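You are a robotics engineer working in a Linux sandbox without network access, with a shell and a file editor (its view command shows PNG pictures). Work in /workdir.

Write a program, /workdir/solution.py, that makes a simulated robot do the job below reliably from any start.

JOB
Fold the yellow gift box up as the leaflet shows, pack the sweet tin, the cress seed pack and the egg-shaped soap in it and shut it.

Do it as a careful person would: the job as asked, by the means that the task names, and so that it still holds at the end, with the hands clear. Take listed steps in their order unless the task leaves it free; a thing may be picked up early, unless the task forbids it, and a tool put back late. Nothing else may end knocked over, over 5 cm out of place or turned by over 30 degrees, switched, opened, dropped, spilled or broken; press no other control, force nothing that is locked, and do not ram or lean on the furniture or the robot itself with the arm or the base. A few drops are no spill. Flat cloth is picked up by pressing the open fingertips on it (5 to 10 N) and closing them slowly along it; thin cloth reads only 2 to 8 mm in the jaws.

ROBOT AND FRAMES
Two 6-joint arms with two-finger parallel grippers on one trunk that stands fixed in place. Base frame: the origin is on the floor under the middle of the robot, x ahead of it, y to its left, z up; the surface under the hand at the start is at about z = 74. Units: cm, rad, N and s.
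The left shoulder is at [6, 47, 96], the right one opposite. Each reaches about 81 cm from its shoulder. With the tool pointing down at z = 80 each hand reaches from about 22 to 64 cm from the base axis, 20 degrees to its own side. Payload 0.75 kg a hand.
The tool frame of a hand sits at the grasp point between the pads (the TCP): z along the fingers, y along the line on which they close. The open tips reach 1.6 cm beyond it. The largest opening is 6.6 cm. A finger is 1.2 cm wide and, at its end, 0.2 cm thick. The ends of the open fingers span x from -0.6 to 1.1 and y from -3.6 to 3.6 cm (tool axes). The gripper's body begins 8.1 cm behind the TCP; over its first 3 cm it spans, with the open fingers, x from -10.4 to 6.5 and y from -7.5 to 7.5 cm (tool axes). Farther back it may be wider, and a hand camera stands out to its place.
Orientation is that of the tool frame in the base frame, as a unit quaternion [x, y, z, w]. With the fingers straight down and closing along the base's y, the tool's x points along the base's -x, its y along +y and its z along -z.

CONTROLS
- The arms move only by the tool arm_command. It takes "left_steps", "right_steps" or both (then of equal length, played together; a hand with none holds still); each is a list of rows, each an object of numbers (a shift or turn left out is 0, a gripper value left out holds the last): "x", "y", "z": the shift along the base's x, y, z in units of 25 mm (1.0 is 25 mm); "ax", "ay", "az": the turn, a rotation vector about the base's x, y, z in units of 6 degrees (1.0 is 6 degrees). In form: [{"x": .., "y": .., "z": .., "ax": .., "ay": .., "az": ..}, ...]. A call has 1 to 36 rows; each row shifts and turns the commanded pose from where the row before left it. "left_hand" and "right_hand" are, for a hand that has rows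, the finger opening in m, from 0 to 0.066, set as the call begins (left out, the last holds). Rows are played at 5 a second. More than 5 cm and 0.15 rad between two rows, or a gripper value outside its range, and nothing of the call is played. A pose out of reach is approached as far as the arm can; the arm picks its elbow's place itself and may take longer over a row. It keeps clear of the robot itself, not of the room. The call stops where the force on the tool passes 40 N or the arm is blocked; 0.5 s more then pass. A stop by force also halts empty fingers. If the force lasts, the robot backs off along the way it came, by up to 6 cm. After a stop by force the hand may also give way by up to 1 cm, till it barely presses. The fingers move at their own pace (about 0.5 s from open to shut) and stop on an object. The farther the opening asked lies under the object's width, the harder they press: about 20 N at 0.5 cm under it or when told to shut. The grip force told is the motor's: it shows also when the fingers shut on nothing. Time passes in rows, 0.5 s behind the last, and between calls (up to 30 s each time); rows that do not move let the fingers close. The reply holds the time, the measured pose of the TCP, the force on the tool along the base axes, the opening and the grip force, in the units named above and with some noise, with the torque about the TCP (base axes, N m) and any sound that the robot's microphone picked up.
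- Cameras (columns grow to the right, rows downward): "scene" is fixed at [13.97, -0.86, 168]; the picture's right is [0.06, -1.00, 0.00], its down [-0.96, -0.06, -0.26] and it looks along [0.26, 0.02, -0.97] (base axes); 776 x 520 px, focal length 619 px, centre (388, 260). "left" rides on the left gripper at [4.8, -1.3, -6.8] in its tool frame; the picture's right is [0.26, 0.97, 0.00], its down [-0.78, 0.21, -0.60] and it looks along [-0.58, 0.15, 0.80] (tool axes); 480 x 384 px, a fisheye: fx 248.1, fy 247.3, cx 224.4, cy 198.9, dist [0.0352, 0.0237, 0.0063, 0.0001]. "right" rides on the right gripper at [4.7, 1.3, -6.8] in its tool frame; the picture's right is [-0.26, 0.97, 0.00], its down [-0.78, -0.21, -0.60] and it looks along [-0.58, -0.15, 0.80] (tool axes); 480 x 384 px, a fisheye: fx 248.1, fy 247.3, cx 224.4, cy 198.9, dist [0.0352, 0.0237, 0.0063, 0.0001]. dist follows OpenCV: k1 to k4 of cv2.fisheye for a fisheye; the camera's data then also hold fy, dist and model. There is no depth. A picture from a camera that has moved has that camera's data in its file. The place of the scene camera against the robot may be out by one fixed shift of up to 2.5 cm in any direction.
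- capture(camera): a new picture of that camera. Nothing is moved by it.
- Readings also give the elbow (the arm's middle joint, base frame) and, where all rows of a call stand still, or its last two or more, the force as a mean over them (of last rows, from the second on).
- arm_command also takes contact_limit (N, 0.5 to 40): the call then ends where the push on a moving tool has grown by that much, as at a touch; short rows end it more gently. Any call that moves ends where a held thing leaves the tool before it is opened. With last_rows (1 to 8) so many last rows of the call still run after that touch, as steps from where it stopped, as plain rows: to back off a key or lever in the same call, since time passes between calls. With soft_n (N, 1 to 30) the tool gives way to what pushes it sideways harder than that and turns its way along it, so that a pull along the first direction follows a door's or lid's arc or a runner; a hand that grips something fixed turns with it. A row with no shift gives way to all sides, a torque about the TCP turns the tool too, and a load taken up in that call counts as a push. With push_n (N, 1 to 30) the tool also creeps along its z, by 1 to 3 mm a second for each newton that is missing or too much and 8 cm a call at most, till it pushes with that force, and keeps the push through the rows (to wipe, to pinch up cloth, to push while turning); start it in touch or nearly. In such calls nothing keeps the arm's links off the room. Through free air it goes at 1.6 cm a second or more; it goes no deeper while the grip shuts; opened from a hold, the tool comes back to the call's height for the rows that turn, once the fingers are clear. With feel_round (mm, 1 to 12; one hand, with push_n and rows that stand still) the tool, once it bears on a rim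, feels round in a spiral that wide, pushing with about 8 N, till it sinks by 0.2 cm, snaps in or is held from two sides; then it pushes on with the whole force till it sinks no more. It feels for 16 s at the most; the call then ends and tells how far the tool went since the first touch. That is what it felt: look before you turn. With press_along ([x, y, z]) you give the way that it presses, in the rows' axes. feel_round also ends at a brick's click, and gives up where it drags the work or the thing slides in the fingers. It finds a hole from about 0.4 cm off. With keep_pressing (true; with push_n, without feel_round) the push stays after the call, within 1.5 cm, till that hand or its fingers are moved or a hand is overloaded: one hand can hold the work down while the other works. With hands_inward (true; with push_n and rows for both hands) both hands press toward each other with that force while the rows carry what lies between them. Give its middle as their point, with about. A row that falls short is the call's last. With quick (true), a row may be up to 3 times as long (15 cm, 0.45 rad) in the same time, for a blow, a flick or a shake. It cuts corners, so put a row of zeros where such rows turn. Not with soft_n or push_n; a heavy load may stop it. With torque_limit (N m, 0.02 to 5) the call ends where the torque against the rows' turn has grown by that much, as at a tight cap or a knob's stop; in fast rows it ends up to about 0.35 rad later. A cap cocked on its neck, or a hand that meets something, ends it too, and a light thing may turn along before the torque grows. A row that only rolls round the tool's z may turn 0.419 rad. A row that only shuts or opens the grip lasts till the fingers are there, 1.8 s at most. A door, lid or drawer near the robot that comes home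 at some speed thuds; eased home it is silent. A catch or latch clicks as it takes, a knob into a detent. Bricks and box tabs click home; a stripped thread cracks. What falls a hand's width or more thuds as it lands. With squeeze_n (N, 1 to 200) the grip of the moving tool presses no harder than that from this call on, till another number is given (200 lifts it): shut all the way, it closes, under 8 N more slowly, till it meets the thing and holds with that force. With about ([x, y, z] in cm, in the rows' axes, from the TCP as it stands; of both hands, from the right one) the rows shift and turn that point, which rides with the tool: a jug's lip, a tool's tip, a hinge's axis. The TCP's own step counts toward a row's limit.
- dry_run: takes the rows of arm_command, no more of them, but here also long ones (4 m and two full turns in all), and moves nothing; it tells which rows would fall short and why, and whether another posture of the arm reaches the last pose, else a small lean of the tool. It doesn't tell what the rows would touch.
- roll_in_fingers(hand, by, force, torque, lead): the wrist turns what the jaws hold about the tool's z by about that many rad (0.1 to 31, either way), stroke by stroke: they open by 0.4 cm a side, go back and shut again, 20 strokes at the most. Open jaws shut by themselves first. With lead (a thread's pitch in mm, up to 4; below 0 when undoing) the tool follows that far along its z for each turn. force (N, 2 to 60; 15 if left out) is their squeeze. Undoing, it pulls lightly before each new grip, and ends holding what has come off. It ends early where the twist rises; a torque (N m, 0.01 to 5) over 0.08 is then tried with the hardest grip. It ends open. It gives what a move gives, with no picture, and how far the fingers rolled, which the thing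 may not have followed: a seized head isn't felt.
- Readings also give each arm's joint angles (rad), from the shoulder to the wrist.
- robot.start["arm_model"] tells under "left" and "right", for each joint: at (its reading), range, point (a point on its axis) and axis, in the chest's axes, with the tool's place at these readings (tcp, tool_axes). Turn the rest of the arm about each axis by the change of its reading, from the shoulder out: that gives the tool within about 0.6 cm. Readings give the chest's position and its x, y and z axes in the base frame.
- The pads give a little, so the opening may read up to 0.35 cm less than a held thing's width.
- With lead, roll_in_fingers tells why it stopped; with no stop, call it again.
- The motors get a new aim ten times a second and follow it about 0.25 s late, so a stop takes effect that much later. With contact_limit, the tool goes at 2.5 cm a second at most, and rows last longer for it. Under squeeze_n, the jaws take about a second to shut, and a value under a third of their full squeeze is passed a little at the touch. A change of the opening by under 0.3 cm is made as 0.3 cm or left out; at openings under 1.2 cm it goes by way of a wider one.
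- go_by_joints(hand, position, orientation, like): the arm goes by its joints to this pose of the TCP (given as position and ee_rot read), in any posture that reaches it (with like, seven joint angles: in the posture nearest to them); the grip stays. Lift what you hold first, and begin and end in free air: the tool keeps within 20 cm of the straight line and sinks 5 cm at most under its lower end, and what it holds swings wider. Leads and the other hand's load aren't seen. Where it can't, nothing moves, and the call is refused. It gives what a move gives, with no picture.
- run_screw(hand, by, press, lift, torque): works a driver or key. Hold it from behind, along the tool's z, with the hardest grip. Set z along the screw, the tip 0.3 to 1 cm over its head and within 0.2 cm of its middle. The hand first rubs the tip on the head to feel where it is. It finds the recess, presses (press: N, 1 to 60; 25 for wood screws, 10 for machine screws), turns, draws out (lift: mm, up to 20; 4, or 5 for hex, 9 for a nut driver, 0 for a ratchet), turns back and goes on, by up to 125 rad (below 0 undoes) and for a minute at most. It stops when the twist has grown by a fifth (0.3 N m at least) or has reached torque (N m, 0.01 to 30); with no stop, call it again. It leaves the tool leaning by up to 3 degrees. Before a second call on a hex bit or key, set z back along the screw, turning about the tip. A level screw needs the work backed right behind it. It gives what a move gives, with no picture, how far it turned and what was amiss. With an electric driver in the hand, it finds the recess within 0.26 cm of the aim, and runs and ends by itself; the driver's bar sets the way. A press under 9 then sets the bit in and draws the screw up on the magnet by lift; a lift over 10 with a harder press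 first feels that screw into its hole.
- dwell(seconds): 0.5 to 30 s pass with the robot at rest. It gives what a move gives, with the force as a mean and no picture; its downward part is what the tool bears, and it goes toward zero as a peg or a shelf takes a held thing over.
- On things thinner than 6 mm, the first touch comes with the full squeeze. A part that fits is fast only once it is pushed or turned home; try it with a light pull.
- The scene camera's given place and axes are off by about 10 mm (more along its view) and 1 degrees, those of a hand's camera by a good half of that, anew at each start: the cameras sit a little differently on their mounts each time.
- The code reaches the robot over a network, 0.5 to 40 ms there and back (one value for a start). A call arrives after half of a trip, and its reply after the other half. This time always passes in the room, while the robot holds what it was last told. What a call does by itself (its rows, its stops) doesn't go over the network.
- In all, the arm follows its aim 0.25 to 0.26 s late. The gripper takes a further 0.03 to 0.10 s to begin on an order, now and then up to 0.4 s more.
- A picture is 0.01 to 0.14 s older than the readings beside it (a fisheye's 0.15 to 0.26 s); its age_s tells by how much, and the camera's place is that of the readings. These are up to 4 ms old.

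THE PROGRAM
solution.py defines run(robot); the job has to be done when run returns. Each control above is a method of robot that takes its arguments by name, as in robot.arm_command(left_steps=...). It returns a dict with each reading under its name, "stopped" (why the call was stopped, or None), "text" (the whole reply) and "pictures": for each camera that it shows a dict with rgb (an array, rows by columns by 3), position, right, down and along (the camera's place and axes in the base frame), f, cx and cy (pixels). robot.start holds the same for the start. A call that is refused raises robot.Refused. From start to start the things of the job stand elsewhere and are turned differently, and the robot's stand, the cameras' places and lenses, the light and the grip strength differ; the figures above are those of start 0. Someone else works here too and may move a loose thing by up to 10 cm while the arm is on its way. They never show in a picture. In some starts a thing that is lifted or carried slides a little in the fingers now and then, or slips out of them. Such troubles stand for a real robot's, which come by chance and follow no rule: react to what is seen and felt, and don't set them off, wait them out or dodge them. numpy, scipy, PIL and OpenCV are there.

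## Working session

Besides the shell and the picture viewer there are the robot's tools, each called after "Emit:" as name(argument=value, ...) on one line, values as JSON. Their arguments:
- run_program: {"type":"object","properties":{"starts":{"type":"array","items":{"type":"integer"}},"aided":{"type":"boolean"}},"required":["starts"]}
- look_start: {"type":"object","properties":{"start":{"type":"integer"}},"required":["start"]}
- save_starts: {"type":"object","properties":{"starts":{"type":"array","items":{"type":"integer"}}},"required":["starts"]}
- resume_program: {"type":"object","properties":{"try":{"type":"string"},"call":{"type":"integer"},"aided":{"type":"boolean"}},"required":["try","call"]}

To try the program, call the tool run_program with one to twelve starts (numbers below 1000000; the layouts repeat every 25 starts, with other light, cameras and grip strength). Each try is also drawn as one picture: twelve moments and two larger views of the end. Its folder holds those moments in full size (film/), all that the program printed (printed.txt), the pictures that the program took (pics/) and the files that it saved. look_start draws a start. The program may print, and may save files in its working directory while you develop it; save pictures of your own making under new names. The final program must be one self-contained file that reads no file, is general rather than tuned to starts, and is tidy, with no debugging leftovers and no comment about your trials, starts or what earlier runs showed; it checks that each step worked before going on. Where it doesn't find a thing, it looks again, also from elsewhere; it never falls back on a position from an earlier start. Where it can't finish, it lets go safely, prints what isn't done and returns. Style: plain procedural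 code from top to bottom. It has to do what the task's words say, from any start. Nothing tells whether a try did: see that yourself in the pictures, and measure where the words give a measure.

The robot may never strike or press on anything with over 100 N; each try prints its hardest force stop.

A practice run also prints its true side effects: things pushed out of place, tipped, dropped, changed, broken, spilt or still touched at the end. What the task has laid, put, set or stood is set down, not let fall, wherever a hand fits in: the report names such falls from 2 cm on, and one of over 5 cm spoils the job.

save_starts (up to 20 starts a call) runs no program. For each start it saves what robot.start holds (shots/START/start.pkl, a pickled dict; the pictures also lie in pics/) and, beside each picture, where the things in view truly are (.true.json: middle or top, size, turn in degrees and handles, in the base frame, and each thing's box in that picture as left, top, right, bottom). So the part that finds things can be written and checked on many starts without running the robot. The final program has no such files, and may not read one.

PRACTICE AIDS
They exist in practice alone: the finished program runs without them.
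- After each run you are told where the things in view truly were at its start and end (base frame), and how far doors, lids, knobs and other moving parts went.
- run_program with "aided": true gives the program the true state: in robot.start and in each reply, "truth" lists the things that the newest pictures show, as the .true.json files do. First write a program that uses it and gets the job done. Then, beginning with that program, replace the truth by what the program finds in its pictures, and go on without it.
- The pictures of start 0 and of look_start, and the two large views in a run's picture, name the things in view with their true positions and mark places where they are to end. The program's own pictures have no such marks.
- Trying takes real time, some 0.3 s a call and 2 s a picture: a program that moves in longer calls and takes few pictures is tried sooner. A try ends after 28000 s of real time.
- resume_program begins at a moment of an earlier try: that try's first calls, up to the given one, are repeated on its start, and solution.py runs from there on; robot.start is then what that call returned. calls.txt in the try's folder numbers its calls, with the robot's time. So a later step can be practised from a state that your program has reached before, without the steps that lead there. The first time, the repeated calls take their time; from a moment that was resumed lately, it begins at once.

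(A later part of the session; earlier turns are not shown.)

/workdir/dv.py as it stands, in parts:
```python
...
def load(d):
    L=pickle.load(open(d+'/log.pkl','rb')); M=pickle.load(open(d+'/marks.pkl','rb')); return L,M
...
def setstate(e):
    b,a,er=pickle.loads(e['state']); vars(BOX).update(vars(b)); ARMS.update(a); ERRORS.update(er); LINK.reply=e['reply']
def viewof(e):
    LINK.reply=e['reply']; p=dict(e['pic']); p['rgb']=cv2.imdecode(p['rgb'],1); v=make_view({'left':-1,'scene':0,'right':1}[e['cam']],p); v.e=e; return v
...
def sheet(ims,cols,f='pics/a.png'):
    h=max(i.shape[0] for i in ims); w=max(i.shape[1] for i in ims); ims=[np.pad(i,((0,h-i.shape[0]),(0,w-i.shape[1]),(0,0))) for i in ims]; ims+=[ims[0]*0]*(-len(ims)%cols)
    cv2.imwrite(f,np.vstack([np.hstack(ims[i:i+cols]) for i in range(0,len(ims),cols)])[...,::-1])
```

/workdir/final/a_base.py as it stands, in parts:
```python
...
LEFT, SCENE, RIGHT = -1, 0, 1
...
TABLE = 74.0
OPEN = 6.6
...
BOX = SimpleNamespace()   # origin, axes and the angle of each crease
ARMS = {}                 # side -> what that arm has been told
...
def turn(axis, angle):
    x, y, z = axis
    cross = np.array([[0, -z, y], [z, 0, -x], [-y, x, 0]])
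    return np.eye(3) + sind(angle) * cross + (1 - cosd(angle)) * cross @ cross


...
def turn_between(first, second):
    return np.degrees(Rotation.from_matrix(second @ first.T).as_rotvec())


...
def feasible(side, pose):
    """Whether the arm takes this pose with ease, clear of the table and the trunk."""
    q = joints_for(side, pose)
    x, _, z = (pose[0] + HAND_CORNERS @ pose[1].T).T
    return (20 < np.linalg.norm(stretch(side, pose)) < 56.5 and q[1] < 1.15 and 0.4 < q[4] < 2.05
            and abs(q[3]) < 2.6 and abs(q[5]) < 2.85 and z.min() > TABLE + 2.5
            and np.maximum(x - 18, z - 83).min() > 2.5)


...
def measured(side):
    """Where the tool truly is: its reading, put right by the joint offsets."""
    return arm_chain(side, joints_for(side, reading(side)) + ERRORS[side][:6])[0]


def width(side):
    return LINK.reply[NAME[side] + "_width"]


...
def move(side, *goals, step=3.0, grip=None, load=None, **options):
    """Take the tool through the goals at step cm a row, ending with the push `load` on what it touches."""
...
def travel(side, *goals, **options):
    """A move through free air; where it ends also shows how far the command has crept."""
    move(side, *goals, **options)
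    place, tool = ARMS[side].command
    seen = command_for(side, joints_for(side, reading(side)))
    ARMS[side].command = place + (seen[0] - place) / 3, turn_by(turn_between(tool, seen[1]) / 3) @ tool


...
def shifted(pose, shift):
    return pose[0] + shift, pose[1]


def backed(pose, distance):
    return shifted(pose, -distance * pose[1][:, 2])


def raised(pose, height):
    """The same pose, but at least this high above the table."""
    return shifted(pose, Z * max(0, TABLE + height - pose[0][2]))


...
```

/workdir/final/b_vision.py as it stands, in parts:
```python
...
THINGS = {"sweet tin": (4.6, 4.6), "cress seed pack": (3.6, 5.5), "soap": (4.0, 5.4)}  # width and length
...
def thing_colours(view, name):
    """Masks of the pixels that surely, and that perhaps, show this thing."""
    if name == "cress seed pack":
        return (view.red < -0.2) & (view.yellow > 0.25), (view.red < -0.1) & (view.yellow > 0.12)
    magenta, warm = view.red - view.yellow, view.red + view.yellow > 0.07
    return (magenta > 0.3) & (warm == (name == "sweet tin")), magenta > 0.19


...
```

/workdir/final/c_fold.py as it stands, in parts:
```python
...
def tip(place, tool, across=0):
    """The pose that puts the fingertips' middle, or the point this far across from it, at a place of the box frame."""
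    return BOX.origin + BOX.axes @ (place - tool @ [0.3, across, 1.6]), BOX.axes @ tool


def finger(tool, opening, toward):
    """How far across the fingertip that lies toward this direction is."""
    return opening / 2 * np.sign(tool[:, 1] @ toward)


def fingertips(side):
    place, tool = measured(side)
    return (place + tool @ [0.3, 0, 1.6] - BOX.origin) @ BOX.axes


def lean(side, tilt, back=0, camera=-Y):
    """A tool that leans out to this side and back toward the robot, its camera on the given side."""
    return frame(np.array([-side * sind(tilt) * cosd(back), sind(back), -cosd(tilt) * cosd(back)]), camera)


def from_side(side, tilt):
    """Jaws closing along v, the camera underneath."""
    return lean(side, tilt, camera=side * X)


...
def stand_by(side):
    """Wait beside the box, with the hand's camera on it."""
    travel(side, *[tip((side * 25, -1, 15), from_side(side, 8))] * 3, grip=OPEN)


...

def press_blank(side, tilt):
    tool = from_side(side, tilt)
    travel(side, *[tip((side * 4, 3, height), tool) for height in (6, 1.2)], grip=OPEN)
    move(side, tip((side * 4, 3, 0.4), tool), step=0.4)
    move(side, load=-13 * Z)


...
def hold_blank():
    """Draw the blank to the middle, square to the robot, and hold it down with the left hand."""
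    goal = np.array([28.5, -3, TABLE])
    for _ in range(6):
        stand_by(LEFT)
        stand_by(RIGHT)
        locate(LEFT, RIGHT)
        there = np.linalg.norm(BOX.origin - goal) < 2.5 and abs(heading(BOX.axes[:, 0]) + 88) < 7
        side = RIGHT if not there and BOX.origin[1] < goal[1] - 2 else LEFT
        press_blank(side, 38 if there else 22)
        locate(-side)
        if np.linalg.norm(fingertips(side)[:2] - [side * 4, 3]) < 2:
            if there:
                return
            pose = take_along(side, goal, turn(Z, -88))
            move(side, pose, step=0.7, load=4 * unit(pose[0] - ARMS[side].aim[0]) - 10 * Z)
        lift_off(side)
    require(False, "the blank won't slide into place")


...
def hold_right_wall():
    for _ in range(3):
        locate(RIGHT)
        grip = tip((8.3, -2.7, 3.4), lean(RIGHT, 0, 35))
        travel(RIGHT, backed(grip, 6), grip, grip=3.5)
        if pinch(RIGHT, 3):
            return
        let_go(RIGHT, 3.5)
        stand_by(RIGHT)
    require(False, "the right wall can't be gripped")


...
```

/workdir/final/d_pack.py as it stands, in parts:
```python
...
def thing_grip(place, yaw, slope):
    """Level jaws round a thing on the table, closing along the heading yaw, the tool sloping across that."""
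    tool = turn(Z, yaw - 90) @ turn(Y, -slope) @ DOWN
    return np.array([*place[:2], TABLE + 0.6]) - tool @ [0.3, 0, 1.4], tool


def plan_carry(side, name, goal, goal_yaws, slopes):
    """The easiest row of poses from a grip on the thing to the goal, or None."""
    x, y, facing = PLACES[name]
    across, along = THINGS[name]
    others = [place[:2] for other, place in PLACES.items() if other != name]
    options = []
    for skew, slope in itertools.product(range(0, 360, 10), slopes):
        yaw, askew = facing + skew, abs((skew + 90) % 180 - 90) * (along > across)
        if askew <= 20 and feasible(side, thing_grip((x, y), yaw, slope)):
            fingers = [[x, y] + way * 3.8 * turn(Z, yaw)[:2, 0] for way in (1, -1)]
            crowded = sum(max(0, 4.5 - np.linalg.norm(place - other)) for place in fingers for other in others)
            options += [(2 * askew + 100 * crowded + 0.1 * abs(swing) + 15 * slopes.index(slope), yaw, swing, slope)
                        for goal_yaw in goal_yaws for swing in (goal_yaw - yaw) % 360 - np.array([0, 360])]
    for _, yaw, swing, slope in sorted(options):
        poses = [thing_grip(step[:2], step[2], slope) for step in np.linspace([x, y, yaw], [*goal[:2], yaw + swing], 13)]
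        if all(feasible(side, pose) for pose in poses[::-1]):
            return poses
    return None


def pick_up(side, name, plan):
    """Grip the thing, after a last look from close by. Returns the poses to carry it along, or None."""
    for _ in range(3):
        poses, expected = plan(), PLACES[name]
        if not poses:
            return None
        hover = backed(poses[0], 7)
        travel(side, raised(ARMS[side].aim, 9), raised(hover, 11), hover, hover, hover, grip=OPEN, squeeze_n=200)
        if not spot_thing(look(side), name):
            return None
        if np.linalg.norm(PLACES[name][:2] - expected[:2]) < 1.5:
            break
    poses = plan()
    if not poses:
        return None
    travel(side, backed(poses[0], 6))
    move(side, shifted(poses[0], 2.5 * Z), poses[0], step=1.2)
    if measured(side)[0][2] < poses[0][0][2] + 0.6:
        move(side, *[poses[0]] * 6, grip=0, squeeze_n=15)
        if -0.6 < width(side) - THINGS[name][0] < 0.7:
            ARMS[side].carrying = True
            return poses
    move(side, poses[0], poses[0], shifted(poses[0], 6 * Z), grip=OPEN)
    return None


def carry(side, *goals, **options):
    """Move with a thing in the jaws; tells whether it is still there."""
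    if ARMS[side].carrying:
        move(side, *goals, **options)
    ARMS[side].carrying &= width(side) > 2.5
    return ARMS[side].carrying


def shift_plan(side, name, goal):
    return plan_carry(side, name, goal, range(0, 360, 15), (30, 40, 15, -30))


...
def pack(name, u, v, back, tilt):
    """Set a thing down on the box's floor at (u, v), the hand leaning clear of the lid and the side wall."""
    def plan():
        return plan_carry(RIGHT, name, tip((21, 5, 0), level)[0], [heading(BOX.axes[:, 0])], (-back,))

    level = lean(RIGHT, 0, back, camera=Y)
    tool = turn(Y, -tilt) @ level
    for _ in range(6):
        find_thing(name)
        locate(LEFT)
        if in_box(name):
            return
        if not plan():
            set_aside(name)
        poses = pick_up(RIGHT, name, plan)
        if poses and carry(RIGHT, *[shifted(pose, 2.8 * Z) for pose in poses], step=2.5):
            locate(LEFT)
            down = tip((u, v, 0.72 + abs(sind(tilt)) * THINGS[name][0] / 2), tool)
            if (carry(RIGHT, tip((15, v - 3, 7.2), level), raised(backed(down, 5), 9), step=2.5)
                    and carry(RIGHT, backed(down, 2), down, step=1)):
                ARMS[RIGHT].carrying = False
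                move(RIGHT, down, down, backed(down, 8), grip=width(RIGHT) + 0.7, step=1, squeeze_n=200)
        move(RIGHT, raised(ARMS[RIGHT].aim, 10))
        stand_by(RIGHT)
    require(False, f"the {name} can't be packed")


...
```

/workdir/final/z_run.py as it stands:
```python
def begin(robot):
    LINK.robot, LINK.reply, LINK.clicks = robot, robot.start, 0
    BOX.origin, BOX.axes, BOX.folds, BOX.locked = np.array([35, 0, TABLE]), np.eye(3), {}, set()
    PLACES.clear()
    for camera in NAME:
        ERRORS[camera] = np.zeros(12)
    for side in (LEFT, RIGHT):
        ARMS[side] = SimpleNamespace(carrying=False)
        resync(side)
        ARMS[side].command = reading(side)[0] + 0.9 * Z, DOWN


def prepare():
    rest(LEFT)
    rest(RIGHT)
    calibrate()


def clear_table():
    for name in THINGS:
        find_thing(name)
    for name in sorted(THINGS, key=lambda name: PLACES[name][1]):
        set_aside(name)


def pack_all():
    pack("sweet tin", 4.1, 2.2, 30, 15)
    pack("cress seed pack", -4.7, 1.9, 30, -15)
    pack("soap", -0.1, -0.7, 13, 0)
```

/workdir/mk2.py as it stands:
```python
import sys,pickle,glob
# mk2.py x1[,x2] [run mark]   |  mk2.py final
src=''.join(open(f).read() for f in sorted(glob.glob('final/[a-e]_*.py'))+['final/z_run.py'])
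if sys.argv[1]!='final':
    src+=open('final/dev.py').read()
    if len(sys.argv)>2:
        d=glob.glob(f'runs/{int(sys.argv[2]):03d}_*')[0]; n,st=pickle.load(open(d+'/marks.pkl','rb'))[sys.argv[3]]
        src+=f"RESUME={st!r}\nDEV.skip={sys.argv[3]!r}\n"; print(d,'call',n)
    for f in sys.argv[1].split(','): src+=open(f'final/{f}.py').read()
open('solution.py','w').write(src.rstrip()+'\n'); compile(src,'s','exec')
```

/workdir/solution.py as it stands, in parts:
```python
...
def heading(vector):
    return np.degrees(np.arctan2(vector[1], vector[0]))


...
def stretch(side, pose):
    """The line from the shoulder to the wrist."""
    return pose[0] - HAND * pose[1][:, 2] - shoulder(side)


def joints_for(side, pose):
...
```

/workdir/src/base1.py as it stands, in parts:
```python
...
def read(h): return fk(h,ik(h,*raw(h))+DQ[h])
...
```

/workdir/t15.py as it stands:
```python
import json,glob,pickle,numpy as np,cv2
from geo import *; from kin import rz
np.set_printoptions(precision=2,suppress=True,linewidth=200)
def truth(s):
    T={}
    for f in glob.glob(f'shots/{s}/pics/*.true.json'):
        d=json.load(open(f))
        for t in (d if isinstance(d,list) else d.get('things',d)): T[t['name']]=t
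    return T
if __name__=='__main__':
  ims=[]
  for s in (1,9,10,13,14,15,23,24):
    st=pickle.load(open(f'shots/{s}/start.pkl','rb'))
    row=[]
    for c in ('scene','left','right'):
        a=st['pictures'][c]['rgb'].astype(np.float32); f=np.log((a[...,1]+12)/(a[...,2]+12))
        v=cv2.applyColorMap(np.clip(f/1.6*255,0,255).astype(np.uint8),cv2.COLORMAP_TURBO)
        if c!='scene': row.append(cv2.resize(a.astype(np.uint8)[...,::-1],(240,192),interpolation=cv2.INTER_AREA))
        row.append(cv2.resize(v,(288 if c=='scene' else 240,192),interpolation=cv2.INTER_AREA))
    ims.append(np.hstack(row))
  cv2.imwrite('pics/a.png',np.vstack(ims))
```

```bash
cd /workdir && python - <<'E'
s=open('final/c_fold.py').read()
s=s.replace("""    travel(side, *[tip((side * 25, -1, 15), from_side(side, 8))] * 3, grip=OPEN)
""","""    place = np.array([max(BOX.origin[0], 30), -side * max(25 - side * BOX.origin[1], 24), TABLE + 16.5])
    travel(side, *[(place, turn(Z, -90) @ from_side(side, 8))] * 3, grip=OPEN)
""").replace("""        side = RIGHT if not there and BOX.origin[1] < goal[1] - 2 else LEFT
""","""        side = LEFT if there or feasible(LEFT, tip((-4, 3, 0), from_side(LEFT, 22))) else RIGHT
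""").replace("travel(RIGHT, backed(grip, 6), grip, grip=3.5)","travel(RIGHT, shifted(backed(grip, 6), 7 * BOX.axes[:, 0]), backed(grip, 6), grip, grip=3.5)")
open('final/c_fold.py','w').write(s)
s=open('final/d_pack.py').read()
s=s.replace("def plan_carry(side, name, goal, goal_yaws, slopes):","def plan_carry(side, name, goal, goal_yaws, slopes, most_askew):").replace("""        if askew <= 20 and feasible(""","""        if askew <= most_askew and (name == "soap" or not 20 < askew < 80) and feasible(""")
s=s.replace("(30, 40, 15, -30))","(30, 40, 15, -30, 48), 90)").replace("(-back,))","(-back,), 10)").replace("if -0.6 < width(side) - THINGS[name][0] < 0.7:","if THINGS[name][0] - 0.6 < width(side) < THINGS[name][1] + 0.4:").replace("raised(ARMS[RIGHT].aim, 10)","raised(ARMS[RIGHT].aim, 12)")
s=s.replace("""        if askew <= most_askew and (name == "soap" or not 20 < askew < 80) and feasible(side, thing_grip((x, y), yaw, slope)):
""","""        over_corners = name == "cress seed pack" and 20 < askew < 80
        if askew <= most_askew and not over_corners and feasible(side, thing_grip((x, y), yaw, slope)):
""").replace("""        move(RIGHT, raised(ARMS[RIGHT].aim, 12))
""","""        move(RIGHT, raised(ARMS[RIGHT].aim, 9), tip((20, -1, 9), level))
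""")
open('final/d_pack.py','w').write(s)
s=open('final/z_run.py').read()
s=s.replace("4.1, 2.2, 30, 15","4.1, 2.1, 26, 15").replace("-4.7, 1.9, 30, -15","-4.7, 1.8, 26, -15")
open('final/z_run.py','w').write(s)
E
python mk2.py x2 && python mock2.py 9 17 | tail -n +21; python mock2.py 3 $(seq 0 24) | grep -v "rail-table': 1.1" | cut -c1-150 | head -60
```

```text
17 FAIL the sweet tin can't be packed
2 pick_up:1010<set_aside:1059<clear_table:1199 {'l reach': 2.42}
7 pick_up:1010<set_aside:1059<clear_table:1199 {'r reach': 1.68}
7 pick_up:1018<set_aside:1059<clear_table:1199 {'r reach': 2.43}
10 press_blank:701<hold_blank:721<raise_back_wall:773 {'r finger1-trunk': 1.73, 'r rail-trunk': 0.46}
10 press_blank:702<hold_blank:721<raise_back_wall:773 {'r finger1-trunk': 1.73, 'r rail-trunk': 0.4}
10 hold_blank:727<raise_back_wall:773 {'r rail-trunk': 0.72}
19 rest:258<prepare:1190 {'l reach': 2.03}
```

```bash
cd /workdir && python - <<'E'
s=open('final/c_fold.py').read()
s=s.replace("""def press_blank(side, tilt):""","""def press_blank(side, v, tilt):""").replace("tip((side * 4, 3, height), tool)","tip((side * 4, v, height), tool)").replace("tip((side * 4, 3, 0.4), tool)","tip((side * 4, v, 0.4), tool)")
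s=s.replace("""        side = LEFT if there or feasible(LEFT, tip((-4, 3, 0), from_side(LEFT, 22))) else RIGHT
        press_blank(side, 38 if there else 22)
""","""        nearer = LEFT if BOX.origin[1] + 12 * BOX.axes[1, 1] > 0 else RIGHT
        side, v, tilt = (LEFT, 3, 38) if there else (nearer, 5.5, 22)
        press_blank(side, v, tilt)
""").replace("- [side * 4, 3]) < 2","- [side * 4, v]) < 2")
open('final/c_fold.py','w').write(s)
E
python mk2.py x2; cat > t24.py <<'E'
from solution import *
BOX.origin=np.array([38,-3,74.]); BOX.axes=turn(Z,-95)
for u,v,b,t in ((4.1,2.1,26,15),(0,-.7,13,0)):
    lv=lean(1,0,b,camera=Y)
    for p in (tip((21,5,.6),lv),tip((21,5,.6),turn(Z,15)@lv),tip((21,5,3.4),lv),tip((15,v-3,7),lv)): print(feasible(1,p),joints_for(1,p),np.linalg.norm(stretch(1,p)).round(1))
for x in (36,45,54):
  for b in (26,13): print(x,b,''.join('#' if feasible(1,thing_grip((x,-46),y,-b)) else '.' for y in range(-180,180,10)))
print(heading(thing_grip((0,0),-95,-26)[1][:,2]),heading(tip((0,0,0),lv)[1][:,2]))
E
python t24.py
```

```text
False [ 0.75  0.49  2.12 -1.01  0.39 -1.39] 34.7
False [ 0.69  0.46  2.18 -1.16  0.24 -1.53] 33.1
True [ 0.75  0.41  2.12 -0.86  0.44 -1.55] 34.6
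True [ 0.98  0.34  2.05 -0.7   0.64 -1.53] 36.4
True [ 0.66  0.5   1.99 -0.32  0.5  -2.13] 37.9
True [ 0.63  0.49  2.02 -0.23  0.44 -2.49] 37.1
True [ 0.66  0.43  1.98 -0.28  0.58 -2.17] 38.0
True [ 0.94  0.32  2.   -0.3   0.72 -1.9 ] 37.5
36 26 #####.........######################
36 13 ####............####################
45 26 ######........######################
45 13 #######.....########################
54 26 ######.......###########.......#####
54 13 #########..#########################
-4.999999999999988 -4.999999999999998
```

```bash
cd /workdir && sed -i 's/\[heading(BOX.axes\[:, 0\])\], (-back,), 10)/[heading(BOX.axes[:, 0]) - 25], (-back,), 10)/' final/d_pack.py && sed -i 's/0.4 < q\[4\] < 2.05/0.33 < q[4] < 2.05/' final/a_base.py && python mk2.py x2 && python mock2.py 9 17 | tail -n +21; python mock2.py 8 $(seq 0 24) | grep -vE "rail-table': 1.1|roll_side|crease_f|lbody" | cut -c1-150 | head -40
```

```text
17 hold_right_wall:930<fold_lid_flaps:1136 {'finger1-card': -0.2}
0 hold_right_wall:930<fold_left_side:957 {'finger1-card': -0.1}
1 hold_right_wall:930<fold_left_side:957 {'finger1-card': -0.1}
2 pick_up:1011<set_aside:1060<clear_table:1200 {'l reach': 2.42}
2 hold_right_wall:930<fold_left_side:957 {'finger1-card': -0.1}
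3 hold_right_wall:930<fold_left_side:957 {'finger1-card': -0.1}
3 pack:1089<pack_all:1205 {'d405-card': -0.8}
4 hold_right_wall:930<fold_left_side:957 {'finger1-card': -0.1}
5 hold_right_wall:930<fold_left_side:957 {'finger1-card': -0.1}
6 hold_right_wall:930<fold_left_side:957 {'finger1-card': -0.1}
6 pack:1089<pack_all:1205 {'d405-card': -0.8}
7 hold_right_wall:930<fold_left_side:957 {'finger1-card': -0.1}
7 pack:1089<pack_all:1205 {'d405-card': -0.8}
8 hold_right_wall:930<fold_left_side:957 {'finger1-card': -0.1}
8 pack:1089<pack_all:1205 {'d405-card': -0.8}
9 hold_right_wall:930<fold_left_side:957 {'finger1-card': -0.1}
9 pack:1089<pack_all:1205 {'d405-card': -0.8}
10 hold_right_wall:930<fold_left_side:957 {'finger1-card': -0.1}
10 pack:1089<pack_all:1205 {'d405-card': -0.8}
11 hold_right_wall:930<fold_left_side:957 {'finger1-card': -0.1}
12 hold_right_wall:930<fold_left_side:957 {'finger1-card': -0.1}
13 hold_right_wall:930<fold_left_side:957 {'finger1-card': -0.1}
14 hold_right_wall:930<fold_left_side:957 {'finger1-card': -0.1}
15 hold_right_wall:930<fold_left_side:957 {'finger1-card': -0.1}
16 hold_right_wall:930<fold_left_side:957 {'finger1-card': -0.1}
16 pack:1089<pack_all:1205 {'d405-card': -0.8}
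17 hold_right_wall:930<fold_left_side:957 {'finger1-card': -0.1}
18 hold_right_wall:930<fold_left_side:957 {'finger1-card': -0.1}
19 rest:258<prepare:1191 {'l reach': 2.03}
19 hold_right_wall:930<fold_left_side:957 {'finger1-card': -0.1}
20 hold_right_wall:930<fold_left_side:957 {'finger1-card': -0.1}
21 hold_right_wall:930<fold_left_side:957 {'finger1-card': -0.1}
22 hold_right_wall:930<fold_left_side:957 {'finger1-card': -0.1}
22 pack:1089<pack_all:1205 {'d405-card': -0.8}
23 hold_right_wall:930<fold_left_side:957 {'finger1-card': -0.1}
24 hold_right_wall:930<fold_left_side:957 {'finger1-card': -0.1}
```

```bash
cd /workdir && python - <<'E'
s=open('final/d_pack.py').read()
s=s.replace("tip((21, 5, 0), level)","tip((26, 5, 0), level)")
s=s.replace("carry(RIGHT, tip((15, v - 3, 7.2), level),","carry(RIGHT, tip((16, v - 3, 7.0), level),")
open('final/d_pack.py','w').write(s)
s=open('final/c_fold.py').read()
s=s.replace("shifted(backed(grip, 6), 7 * BOX.axes[:, 0])","shifted(backed(grip, 7), 7 * BOX.axes[:, 0])")
open('final/c_fold.py','w').write(s)
E
python mk2.py x2 && python mock2.py 8 $(seq 0 24) | grep -vE "rail-table': 1.1|roll_side|crease_f|lbody|hold_right" | cut -c1-150 | head
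```

```text
2 pick_up:1011<set_aside:1060<clear_table:1200 {'l reach': 2.42}
19 rest:258<prepare:1191 {'l reach': 2.03}
```

Emit:
run_program(starts=[17,2], aided=true)

```text
start 17: the program ran to its end; ended at 1125 s after 577 calls; force stops 0; side effects: none; picture: runs/047_start17/film.png
truly, at the start (base frame, cm): yellow gift box middle [36.4, -0.5, 74.1], turned -85.0 degrees; sweet tin middle [39.4, 26.7, 74.9], turned -29.0 degrees; yellow gift box inside top [36.8, -0.5, 74.2], turned -85.0 degrees; cress seed pack middle [31.3, 20.9, 74.9], turned 175.0 degrees; egg-shaped soap middle [64.7, -22.3, 74.9], turned 48.0 degrees; yellow gift box left inner wall middle [34.9, 16.2, 74.1], turned to -0.0 degrees (shut 90.0, open 0.0); yellow gift box left wall top middle [35.1, 13.5, 74.1], turned to -0.0 degrees (shut 90.0, open 0.0); yellow gift box left outer wall middle [35.4, 10.7, 74.1], turned to -0.0 degrees (shut 90.0, open 0.0); yellow gift box left front ear middle [27.9, 9.3, 74.1], turned to -0.0 degrees (shut 90.0, open 0.0); yellow gift box left back ear middle [42.9, 10.7, 74.1], turned to 0.0 degrees (shut 90.0, open 0.0); yellow gift box right front ear middle [29.8, -11.7, 74.1], turned to -0.0 degrees (shut 90.0, open 0.0); yellow gift box front wall middle [28.7, -1.2, 74.1], turned to 0.0 degrees (shut 90.0, open 0.0); yellow gift box right outer wall middle [37.4, -11.6, 74.1], turned to -0.0 degrees (shut 90.0, open 0.0); yellow gift box right wall top middle [37.6, -14.5, 74.1], turned to -0.0 degrees (shut 90.0, open 0.0); yellow gift box right inner wall middle [37.9, -17.2, 74.1], turned to -0.0 degrees (shut 90.0, open 0.0); yellow gift box left lid wing middle [50.9, 10.5, 74.1], turned to 0.0 degrees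 (shut 90.0, open 0.0)
truly, at the end (base frame, cm): yellow gift box left wall top middle [38.3, 16.2, 79.3], turned to 92.6 degrees (shut 90.0, open 0.0); yellow gift box left outer wall middle [38.3, 16.5, 76.7], turned to 89.5 degrees (shut 90.0, open 0.0); yellow gift box left lid wing middle [38.2, 15.6, 77.2], turned to 90.3 degrees (shut 90.0, open 0.0); yellow gift box left inner wall middle [38.3, 16.0, 76.7], turned to 86.6 degrees (shut 90.0, open 0.0); yellow gift box right wall top middle [37.3, -0.5, 79.3], turned to 86.1 degrees (shut 90.0, open 0.0); yellow gift box lid middle [37.8, 7.9, 79.1], turned to 90.7 degrees (shut 90.0, open 0.0); yellow gift box right outer wall middle [37.3, -0.7, 76.7], turned to 89.5 degrees (shut 90.0, open 0.0); yellow gift box right inner wall middle [37.3, -0.2, 76.8], turned to 93.1 degrees (shut 90.0, open 0.0); yellow gift box front wall middle [32.7, 8.2, 76.7], turned to 89.0 degrees (shut 90.0, open 0.0); yellow gift box back wall middle [42.8, 7.6, 76.7], turned to 91.4 degrees (shut 90.0, open 0.0)
truly, parts that move: yellow gift box left inner wall turns from 90 (shut) to 0 (open) degrees: -0 at the start, -0 to 121.7 on the way, 86.6 at the end; yellow gift box left wall top turns from 90 (shut) to 0 (open) degrees: -0 at the start, -0 to 103.8 on the way, 92.6 at the end; yellow gift box left outer wall turns from 90 (shut) to 0 (open) degrees: -0 at the start, -1.7 to 90.5 on the way, 89.5 at the end; yellow gift box left front ear turns from 90 (shut) to 0 (open) degrees: -0 at the start, -74.5 to 172 on the way, 89.4 at the end; yellow gift box left back ear turns from 90 (shut) to 0 (open) degrees: 0 at the start, 0 to 172.1 on the way, 89.4 at the end; yellow gift box right front ear turns from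 90 (shut) to 0 (open) degrees: -0 at the start, -74.5 to 172.1 on the way, 89.4 at the end; yellow gift box front wall turns from 90 (shut) to 0 (open) degrees: 0 at the start, 0 to 166.1 on the way, 89 at the end; yellow gift box right outer wall turns from 90 (shut) to 0 (open) degrees: -0 at the start, -0 to 90.5 on the way, 89.5 at the end

start 2: the program ran to its end; ended at 264 s after 111 calls; force stops 0; side effects: none; picture: runs/047_start2/film.png
truly, at the start (base frame, cm): yellow gift box middle [36.9, 15.9, 74.1], turned -91.0 degrees; sweet tin middle [52.0, 24.2, 75.1], turned -77.0 degrees; yellow gift box inside top [37.3, 15.9, 74.2], turned -91.0 degrees; cress seed pack middle [45.0, 33.0, 74.9], turned 53.0 degrees; egg-shaped soap middle [43.5, -16.5, 74.9], turned 101.0 degrees; yellow gift box left inner wall middle [37.2, 32.7, 74.1], turned to 0.0 degrees (shut 90.0, open 0.0); yellow gift box left wall top middle [37.1, 29.9, 74.1], turned to 0.0 degrees (shut 90.0, open 0.0); yellow gift box left outer wall middle [37.1, 27.1, 74.1], turned to 0.0 degrees (shut 90.0, open 0.0); yellow gift box left back ear middle [44.6, 26.3, 74.1], turned to 0.0 degrees (shut 90.0, open 0.0); yellow gift box left front ear middle [29.6, 26.5, 74.1], turned to -0.0 degrees (shut 90.0, open 0.0); yellow gift box left lid wing middle [52.5, 25.4, 74.1], turned to -0.0 degrees (shut 90.0, open 0.0); yellow gift box right inner wall middle [36.7, -0.9, 74.1], turned to -0.0 degrees (shut 90.0, open 0.0); yellow gift box right front ear middle [29.3, 5.4, 74.1], turned to -0.0 degrees (shut 90.0, open 0.0); yellow gift box right wall top middle [36.8, 1.9, 74.1], turned to -0.0 degrees (shut 90.0, open 0.0); yellow gift box right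 outer wall middle [36.8, 4.7, 74.1], turned to -0.0 degrees (shut 90.0, open 0.0); yellow gift box back wall middle [44.7, 15.8, 74.1], turned to -0.0 degrees (shut 90.0, open 0.0)
truly, at the end (base frame, cm): yellow gift box middle [37.0, 15.9, 74.1], turned -91.0 degrees; sweet tin middle [45.4, -45.3, 74.9], turned -75.0 degrees; yellow gift box inside top [37.4, 15.9, 74.2], turned -91.0 degrees; cress seed pack middle [45.0, 33.0, 74.9], turned 54.0 degrees; egg-shaped soap middle [36.5, -45.8, 74.9], turned 60.0 degrees; yellow gift box left inner wall middle [37.2, 32.7, 74.1], turned to -0.0 degrees (shut 90.0, open 0.0); yellow gift box left wall top middle [37.2, 29.9, 74.1], turned to -0.0 degrees (shut 90.0, open 0.0); yellow gift box left front ear middle [29.6, 26.6, 74.1], turned to 0.0 degrees (shut 90.0, open 0.0); yellow gift box left outer wall middle [37.1, 27.1, 74.1], turned to 0.0 degrees (shut 90.0, open 0.0); yellow gift box left back ear middle [44.7, 26.4, 74.1], turned to 0.0 degrees (shut 90.0, open 0.0); yellow gift box front wall middle [29.3, 16.0, 74.1], turned to 0.0 degrees (shut 90.0, open 0.0); yellow gift box left lid wing middle [52.6, 25.4, 74.1], turned to 0.0 degrees (shut 90.0, open 0.0); yellow gift box back wall middle [44.7, 15.8, 74.1], turned to -0.0 degrees (shut 90.0, open 0.0); yellow gift box lid middle [52.3, 15.7, 74.1], turned to 0.0 degrees (shut 90.0, open 0.0); yellow gift box right front ear middle [29.3, 5.5, 74.1], turned to 0.0 degrees (shut 90.0, open 0.0)
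truly, parts that move: yellow gift box left inner wall turns from 90 (shut) to 0 (open) degrees: 0 at the start, 0 to 0 on the way, -0 at the end; yellow gift box left wall top turns from 90 (shut) to 0 (open) degrees: 0 at the start, 0 to 0 on the way, -0 at the end; yellow gift box left outer wall turns from 90 (shut) to 0 (open) degrees: 0 at the start, 0 to 0 on the way, 0 at the end; yellow gift box left back ear turns from 90 (shut) to 0 (open) degrees: 0 at the start, 0 to 0 on the way, 0 at the end; yellow gift box left front ear turns from 90 (shut) to 0 (open) degrees: -0 at the start, -0 to -0 on the way, 0 at the end; yellow gift box left lid wing turns from 90 (shut) to 0 (open) degrees: -0 at the start, -0 to -0 on the way, 0 at the end; yellow gift box right inner wall turns from 90 (shut) to 0 (open) degrees: -0 at the start, -0 to -0 on the way, 0 at the end; yellow gift box right front ear turns from 90 (shut) to 0 (open) degrees: -0 at the start, -0 to -0 on the way, 0 at the end
FAILED 111 RuntimeError("the sweet tin can't be set aside")
```

```bash
cd /workdir; cat runs/047_start17/out.txt | cut -c1-190 | sed 's/<fold_[a-z_]*//; s/<raise_back_wall//; s/  */ /g' | tail -n +20; cat runs/047_start2/out.txt | cut -c1-100 | sed -n 8,24p
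```

```text
116 hold_blank [504, 504] at [34.4 -0.7] -92 moved [-0. 0.1 -0. ] ERR [-0.3 -0.2 -0.5] tilt 0 
125 hold_blank [647, 645] at [29.1 -2.4] -92 moved [ 0.6 0.6 -3.8] ERR [-0.4 -0.1 -0.8] tilt 0 
130 hold_blank [382, 382] at [29.2 -2.5] -92 moved [ 0. -0.1 0.1] ERR [-0.3 -0.2 -0.7] tilt 0 
138 grip_back_ear [370, 370] at [29.2 -2.5] -92 moved [0. 0. 0.1] ERR [-0.4 -0.2 -0.5] tilt 0 
142 pinch grip_back_ear 0.0
151 grip_back_ear [389, 388] at [29.5 -2.3] -89 moved [0.3 0.2 2.6] ERR [-0.3 -0.1 -1. ] tilt 0 
155 pinch grip_back_ear 0.0
164 grip_back_ear [408, 407] at [29.7 -2.2] -86 moved [0.3 0.1 2.7] ERR [-0.4 -0.1 -0.3] tilt 0 
168 pinch grip_back_ear 0.0
177 grip_back_ear [417, 417] at [29.9 -2.2] -84 moved [0.2 0. 2.2] ERR [-0.4 -0.2 -1.1] tilt 0 
181 pinch grip_back_ear 0.0
190 grip_back_ear [401, 402] at [30. -2.1] -82 moved [0.1 0.1 1.7] ERR [-0.4 -0.1 -0.4] tilt 0 
194 pinch grip_back_ear 0.0
203 grip_back_ear [414, 414] at [30.1 -2.1] -80 moved [0.1 0. 2.1] ERR [-0.4 -0.2 -0.3] tilt 0 
207 pinch grip_back_ear 0.0
216 grip_back_ear [411, 411] at [30.2 -2. ] -79 moved [0.1 0.1 1.6] ERR [-0.4 -0.2 -0.7] tilt 0 
220 pinch grip_back_ear 0.0
229 grip_back_ear [423, 423] at [30.4 -2. ] -77 moved [0.1 0. 1.3] ERR [-0.3 -0.2 -0.4] tilt 0 
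233 pinch grip_back_ear 0.0
242 grip_back_ear [426, 425] at [30.4 -2. ] -76 moved [0. 0. 1.3] ERR [-0.3 -0.2 -0.1] tilt 0 
246 pinch grip_back_ear 0.0
247 >> ['right hand out of reach, approached as far as the arm can: row 4 (row 4: joint 2 at its end (1 is at the shoulder); short by 1.0 cm and 0.0 rad)']
256 grip_back_ear [425, 425] at [30.5 -1.9] -75 moved [0.1 0. 0.9] ERR [-0.3 -0.2 -0.2] tilt 0 
260 pinch grip_back_ear 0.0
261 >> ['right hand out of reach, approached as far as the arm can: row 4 (row 4: joint 2 at its end (1 is at the shoulder); short by 2.9 cm and 0.0 rad)']
262 >> ['right hand out of reach, approached as far as the arm can: row 1 (row 1: joint 2 at its end (1 is at the shoulder); short by 1.4 cm and 0.0 rad)']
270 grip_back_ear [418, 418] at [30.6 -1.9] -74 moved [0.1 0. 1.4] ERR [-0.3 -0.2 -0.8] tilt 0 rbe=32
273 >> ['right hand out of reach, approached as far as the arm can: row 1 (row 1: joint 2 at its end (1 is at the shoulder); short by 0.4 cm and 0.0 rad)']
275 pinch grip_back_ear 0.08
279 raise_back_wall [127, 128] at [30.7 -1. ] -73 moved [0.1 0.9 0.8] ERR [-0.1 -0.3 -1. ] tilt 7 B=86 rbe=-4
281 pinch raise_back_wall 0.11
285 raise_back_wall [175, 166] at [30.6 -1. ] -73 moved [-0.1 -0. 0.1] ERR [-0.2 -0.2 -0.9] tilt 7 B=83 F=4 rbe=8
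285 == mark raise_back_wall t 647.1
290 slide_box<lift_front_wall [396, 396] at [38.8 1.4] -78 moved [-0.2 0.4 0.1] ERR [-0.2 -0.3 -0.9] tilt 3 B=87
294 pinch lift_front_wall 0.08
302 lift_front_wall [274, 273] at [39.3 1.3] -78 moved [ 0.6 -0.2 -0.1] ERR [-0.3 -0.2 -1. ] tilt 8 B=83 F=52
302 == mark lift_front_wall t 680.0
308 == mark crease_front_wall t 702.0
310 fold_right_side [307, 311] at [39.6 1.3] -77 moved [0.3 0.1 0.7] ERR [-0.2 -0.3 -0.3] tilt 8 F=96 lfe=-39
314 squeezed 0.38
318 fold_ear [293, 292] at [39.6 1.2] -77 moved [-0. -0.2 -0.1] ERR [-0.2 -0.3 -0.4] tilt 8 rbe=94
322 squeezed 0.08
326 fold_ear [331, 332] at [39.5 1.2] -78 moved [-0.1 0. -0.2] ERR [-0.2 -0.2 -0.6] tilt 9 
330 squeezed 0.38
334 fold_ear [357, 357] at [39.4 1.1] -78 moved [-0.1 -0.1 -0.1] ERR [-0.2 -0.3 -0.7] tilt 9 F=92
339 slide_box [373, 375] at [37.5 0.2] -85 moved [-0.5 0.2 -0.3] ERR [-0.2 -0.2 -0.3] tilt 5 
361 >> ['heard: click']
362 >> ["right hand out of reach, approached as far as the arm can: row 1 (row 1: the arm can't take that pose from this posture; short by 0.0 cm and 0.052 rad)"]
365 == mark fold_right_side t 787.7
367 hold_right_wall [435, 435] at [37.4 0.4] -85 moved [-0. 0.2 0.2] ERR [-0.3 -0.4 -1.1] tilt 0 B=90 F=88 lfe=-36 rbe=89
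369 pinch hold_right_wall 0.55
374 fold_left_side [441, 441] at [37.5 0.7] -85 moved [ 0. 0.4 -0.4] ERR [-0.2 -0.2 -0.4] tilt 0 rfe=89 riw=94 row=90 rwt=87
379 slide_box [429, 429] at [38. 1.] -92 moved [-0. -0. 0.2] ERR [-0.2 -0.1 -0.8] tilt 0 
383 squeezed 0.38
387 fold_ear [459, 460] at [38. 1.1] -92 moved [ 0.1 0.1 -0.3] ERR [-0.3 -0.1 -1.2] tilt 0 
392 slide_box [446, 446] at [38.8 -0.9] -102 moved [-0.2 0.1 0.5] ERR [-0.2 -0.2 -0.5] tilt 0 lbe=90
396 squeezed 0.08
400 fold_ear [481, 479] at [38.8 -0.9] -102 moved [ 0. 0. -0.4] ERR [-0.3 -0.2 -0.9] tilt 0 
404 squeezed 0.32
408 fold_ear [521, 523] at [39.1 -1.1] -102 moved [ 0.3 -0.2 0. ] ERR [-0.3 -0.1 -0.9] tilt 0 lfe=91
413 slide_box [508, 508] at [37.4 -2.7] -94 moved [-0.6 0.3 1. ] ERR [-0.3 -0.1 -1. ] tilt 0 
434 >> ['heard: click']
441 == mark fold_left_side t 895.9
448 spot sweet right [ 54.4 -46.9 -0. ] ERR [-0. -0.4]
451 pack<pack_all [340, 340] at [36.5 -2.9] -92 moved [-0.9 -0.2 1.6] ERR [-0.4 -0.2 -1.5] tilt 0 liw=86 low=90 lwt=93
453 spot sweet right [ 58.2 -47.4 90. ] ERR [-2.2 -0.5]
455 spot sweet right [ 60.5 -47.6 -0. ] ERR [-0.5 -0.6]
457 spot sweet right [ 60.3 -47.5 90. ] ERR [-0.7 -0.5]
463 pack<pack_all [343, 343] at [36.5 -2.9] -92 moved [-0. -0. 0.1] ERR [-0.4 -0.2 -1.4] tilt 0 
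469 spot sweet scene [38.3 -7.4 90. ] ERR [-0.2 -0.4]
471 pack<pack_all [331, 331] at [36.5 -2.9] -92 moved [-0. -0. -0.] ERR [-0.4 -0.2 -1.4] tilt 0 
478 spot cress right [ 44.8 -46.5 -14.6] ERR [-0.5 -0.4]
481 pack<pack_all [315, 315] at [36.5 -2.9] -92 moved [-0. 0. -0.] ERR [-0.4 -0.2 -1.4] tilt 0 
483 spot cress right [ 44.6 -46.4 -15.7] ERR [-0.7 -0.3]
489 pack<pack_all [324, 327] at [36.5 -2.9] -92 moved [ 0. -0. 0.] ERR [-0.4 -0.2 -1.4] tilt 0 
495 spot cress scene [38.4 1.5 85.9] ERR [-0.1 -0.3]
497 pack<pack_all [331, 332] at [36.5 -2.8] -93 moved [-0. 0.1 -0.3] ERR [-0.3 -0.3 -0.6] tilt 0 
498 spot soap scene [ 35.5 -45.5 12.4] ERR [-0.9 -0.2]
500 pack<pack_all [322, 322] at [36.5 -2.8] -93 moved [-0. 0. -0.] ERR [-0.3 -0.3 -0.7] tilt 0 
502 spot soap right [ 35.7 -45.7 15.3] ERR [-0.7 -0.4]
508 pack<pack_all [320, 323] at [36.5 -2.8] -93 moved [-0. 0. -0.] ERR [-0.3 -0.3 -0.7] tilt 0 
514 spot soap scene [35.7 -2.7 71.2] ERR [-0.2 -0.4]
516 pack<pack_all [357, 358] at [36.6 -1.9] -94 moved [ 0.1 0.9 -1.8] ERR [-0.3 -0.3 -0.5] tilt 0 
516 == mark pack_all t 1008.5
519 fold_lid_flaps [573, 573] at [36.7 -1.9] -94 moved [ 0.1 -0.1 0.2] ERR [-0.2 -0.3 -0.3] tilt 0 
521 pinch fold_lid_flaps 0.08
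523 fold_lid_flaps [432, 434] at [36.9 -2.1] -94 moved [ 0.2 -0.2 -0.1] ERR [-0.3 -0.3 -0.4] tilt 0 
528 squeezed 1.34
533 fold_lid_flaps [478, 481] at [37.4 -2.2] -93 moved [ 0.5 -0.1 1.1] ERR [-0.3 -0.3 -1.3] tilt 0 tuck=77
537 squeezed 0.38
541 hold_right_wall [502, 501] at [37.3 -2.2] -94 moved [-0.1 -0. -0.4] ERR [-0.3 -0.3 -0.7] tilt 0 rlw=91
543 pinch hold_right_wall 0.55
548 squeezed 0.38
550 == mark fold_lid_flaps t 1078.4
555 slide_box<shut_lid [569, 569] at [38.1 7.1] -95 moved [ 0.1 0.1 -0. ] ERR [-0.1 -0.1 -1. ] tilt 0 
573 == mark shut_lid t 1114.0
577 END llw=90 lid=91 tuck=89 widths 6.59 6.59
65 spot sweet scene [ 52.1  24.1 135.1] ERR [ 0.1 -0.1]
67 spot sweet left [51.4 23.4 44.3] ERR [-0.6 -0.8]
75 spot sweet scene [33.2 -0.1 -0. ] ERR [-0.3 -0.2]
77 no spot sweet tin
79 spot sweet scene [33.2 -0.1 90. ] ERR [-0.3 -0.2]
81 no spot sweet tin
83 spot sweet scene [33.2 -0.1 -0. ] ERR [-0.3 -0.2]
85 no spot sweet tin
87 spot sweet scene [33.3 -0.1 90. ] ERR [-0.2 -0.2]
89 no spot sweet tin
91 spot sweet scene [33.3 -0.1 -0. ] ERR [-0.2 -0.2]
93 no spot sweet tin
95 spot sweet scene [33.2 -0.1 90. ] ERR [-0.3 -0.2]
97 no spot sweet tin
99 spot sweet scene [33.2 -0.1 -0. ] ERR [-0.3 -0.2]
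101 spot sweet right [ 33.8  -0.5 133.7] ERR [ 0.3 -0.6]
111 END  widths 6.6 6.58
```

View /workdir/runs/047_start17/film.png

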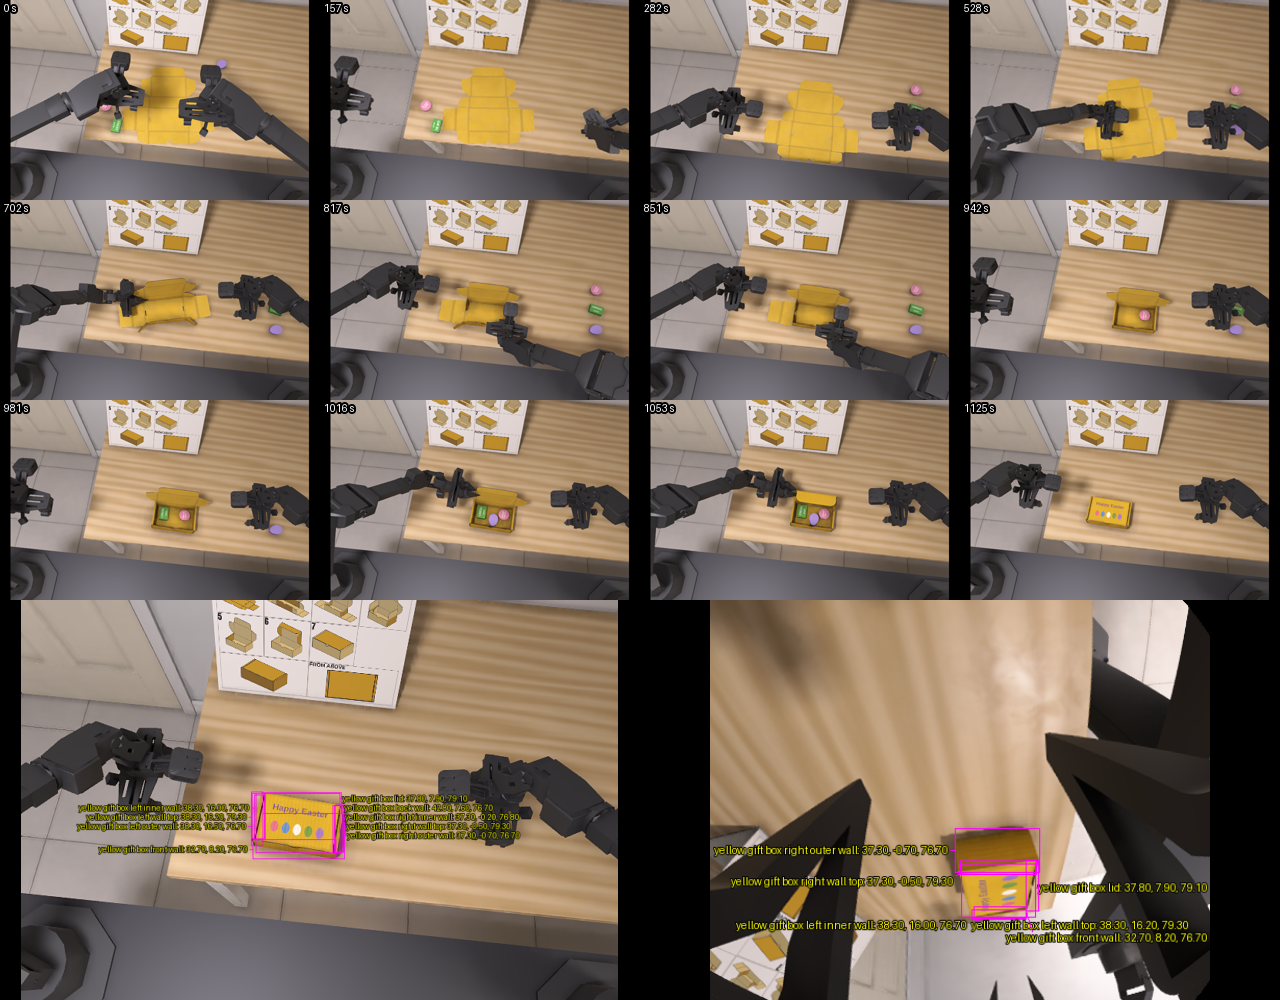

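```bash
cd /workdir && cat >> dv.py <<'E'
def truepose(T):
    P=lambda n:np.array(T['yellow gift box '+n]['pivot']); b=T['yellow gift box']
    return f"z{b['centre'][2]-74:.1f} tilt{b['tilt']} F{P('front wall')[2]-74:.1f} B{P('back wall')[2]-74:.1f} L{P('left outer wall')[2]-74:.1f} R{P('right outer wall')[2]-74:.1f}"
E
cat > t25.py <<'E'
from dv import *
L,M=load('runs/047_start17')
row=[]
for e in L:
    if 131<=e['n']<=268 and (e['n']-131-(e['n']>247)-2*(e['n']>262))%13 in (1,2,3):
        setstate(e); p,R=measured(1); t=(p+R@[.3,finger(BOX.axes.T@R,width(1),X),1.6]-BOX.origin)@BOX.axes; row.append(f"{t[0]-12.97:.2f},{t[2]:.2f} o{width(1)} f{e['reply']['right_finger_force']}")
        if len(row)==3: print(e['n'],' | '.join(row),'L',fingertips(-1),round(np.degrees(measured(-1)[1][2,1]),1)); row=[]
    if e['n'] in (279,285,290,302,310,326,339,367,374,392,413): setstate(e); print(e['n'],truepose(e['truth']),fingertips(-1),(ARMS[-1].aim[0]-measured(-1)[0])@BOX.axes,turn_between(ARMS[-1].aim[1],measured(-1)[1])@BOX.axes)
ims=[]
for d,ns in (('047_start2',(67,77)),('047_start17',(457,483))):
  L,M=load('runs/'+d)
  for e in L:
    if e['n'] in ns:
        setstate(e); v=viewof(e); s,p=thing_colours(v,'sweet tin' if e['n']!=483 else 'cress seed pack'); im=v.lens['rgb'].copy(); im2=im.copy(); im2[p]=(0,0,255); im2[s]=(0,255,255); ims.append(np.vstack([im[190:384,100:360],im2[190:384,100:360]]))
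sheet(ims,4)
E
python t25.py
```

```text
134 0.66,0.07 o6.59 f1.5 | -0.01,0.21 o4.77 f2.4 | -2.71,2.99 o3.51 f0.1 L [-4.01  3.18  0.55] -0.0
147 0.40,0.05 o6.59 f0.0 | -0.42,0.13 o3.91 f1.1 | -3.43,2.78 o2.1 f0.1 L [-4.02  3.31  0.58] 0.1
160 0.69,0.02 o6.59 f0.0 | -0.17,0.13 o5.04 f0.1 | -3.18,3.05 o2.27 f0.1 L [-3.73  3.29  0.57] 0.1
173 0.43,0.04 o6.59 f0.2 | -0.26,0.12 o4.43 f1.1 | -2.99,2.82 o2.81 f0.1 L [-3.47  3.24  0.57] 0.1
186 0.35,0.05 o6.59 f0.0 | -0.25,0.09 o3.99 f1.8 | -3.31,3.09 o2.04 f0.0 L [-3.35  3.22  0.58] 0.1
199 0.59,0.06 o6.59 f0.0 | -0.24,0.15 o4.2 f1.0 | -3.29,2.60 o2.69 f0.1 L [-3.18  3.17  0.58] 0.0
212 0.40,0.05 o6.59 f0.0 | -0.19,0.13 o3.93 f2.4 | -3.54,2.96 o1.34 f0.0 L [-3.06  3.17  0.58] 0.0
225 0.80,0.05 o6.59 f0.1 | -0.10,0.19 o4.56 f1.0 | -3.15,2.63 o2.73 f0.1 L [-2.89  3.18  0.58] 0.1
238 0.49,0.08 o6.59 f0.1 | -0.19,0.07 o3.93 f1.9 | -3.22,2.94 o2.29 f0.1 L [-2.84  3.12  0.58] 0.1
252 0.69,0.07 o6.59 f0.1 | -0.15,0.22 o3.36 f1.6 | -4.13,3.04 o1.22 f0.0 L [-2.72  3.12  0.58] 0.1
267 -0.03,0.18 o2.96 f2.1 | -3.21,3.43 o1.95 f0.0 | 2.14,7.24 o6.59 f0.0 L [-2.62  3.13  0.56] 0.2
279 z1.0 tilt7 F0.1 B1.6 L1.1 R0.9 [-15.61   4.79   7.81] [0.18 0.3  0.18] [-0.43  0.3  -0.3 ]
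285 z1.0 tilt7 F0.4 B1.6 L1.1 R0.9 [-6.68  4.84  3.42] [ 0.08  0.26 -0.11] [-0.19 -0.25  0.06]
290 z0.6 tilt3 F0.3 B0.8 L0.8 R0.9 [-7.02  4.94  2.71] [0.41 0.27 0.57] [-0.58  0.76  0.1 ]
302 z0.9 tilt8 F0.3 B1.6 L1.1 R0.9 [-6.23  5.5   3.42] [ 0.09 -0.13 -0.14] [0.07 0.6  0.12]
310 z0.9 tilt8 F0.2 B1.6 L1.0 R0.9 [-6.68  5.18  3.3 ] [ 0.26 -0.32 -0.02] [0.06 0.74 0.48]
326 z0.9 tilt9 F0.1 B1.7 L1.0 R0.9 [-6.63  4.89  3.38] [ 0.12 -0.21 -0.1 ] [0.08 0.67 0.3 ]
339 z0.6 tilt5 F0.1 B1.0 L0.6 R0.9 [-6.81  4.57  2.69] [0.2  0.24 0.59] [-0.67  0.65 -0.09]
367 z0.1 tilt0 F0.1 B0.1 L0.1 R0.9 [-7.07  5.01  1.82] [0.64 0.3  1.43] [-0.46  2.51  0.2 ]
374 z0.1 tilt0 F0.1 B0.2 L0.1 R0.1 [-25.04   1.97  14.88] [ 0.06  0.19 -0.01] [-0.08 -0.05  0.36]
392 z0.1 tilt0 F0.1 B0.1 L0.1 R0.1 [-24.56  -5.11  14.71] [ 0.02 -0.1   0.16] [ 0.16  0.17 -0.08]
413 z0.1 tilt0 F0.1 B0.1 L0.1 R0.1 [-26.82  -2.46  14.88] [-0.15  0.11 -0.01] [ 0.5  -0.01  0.2 ]
```

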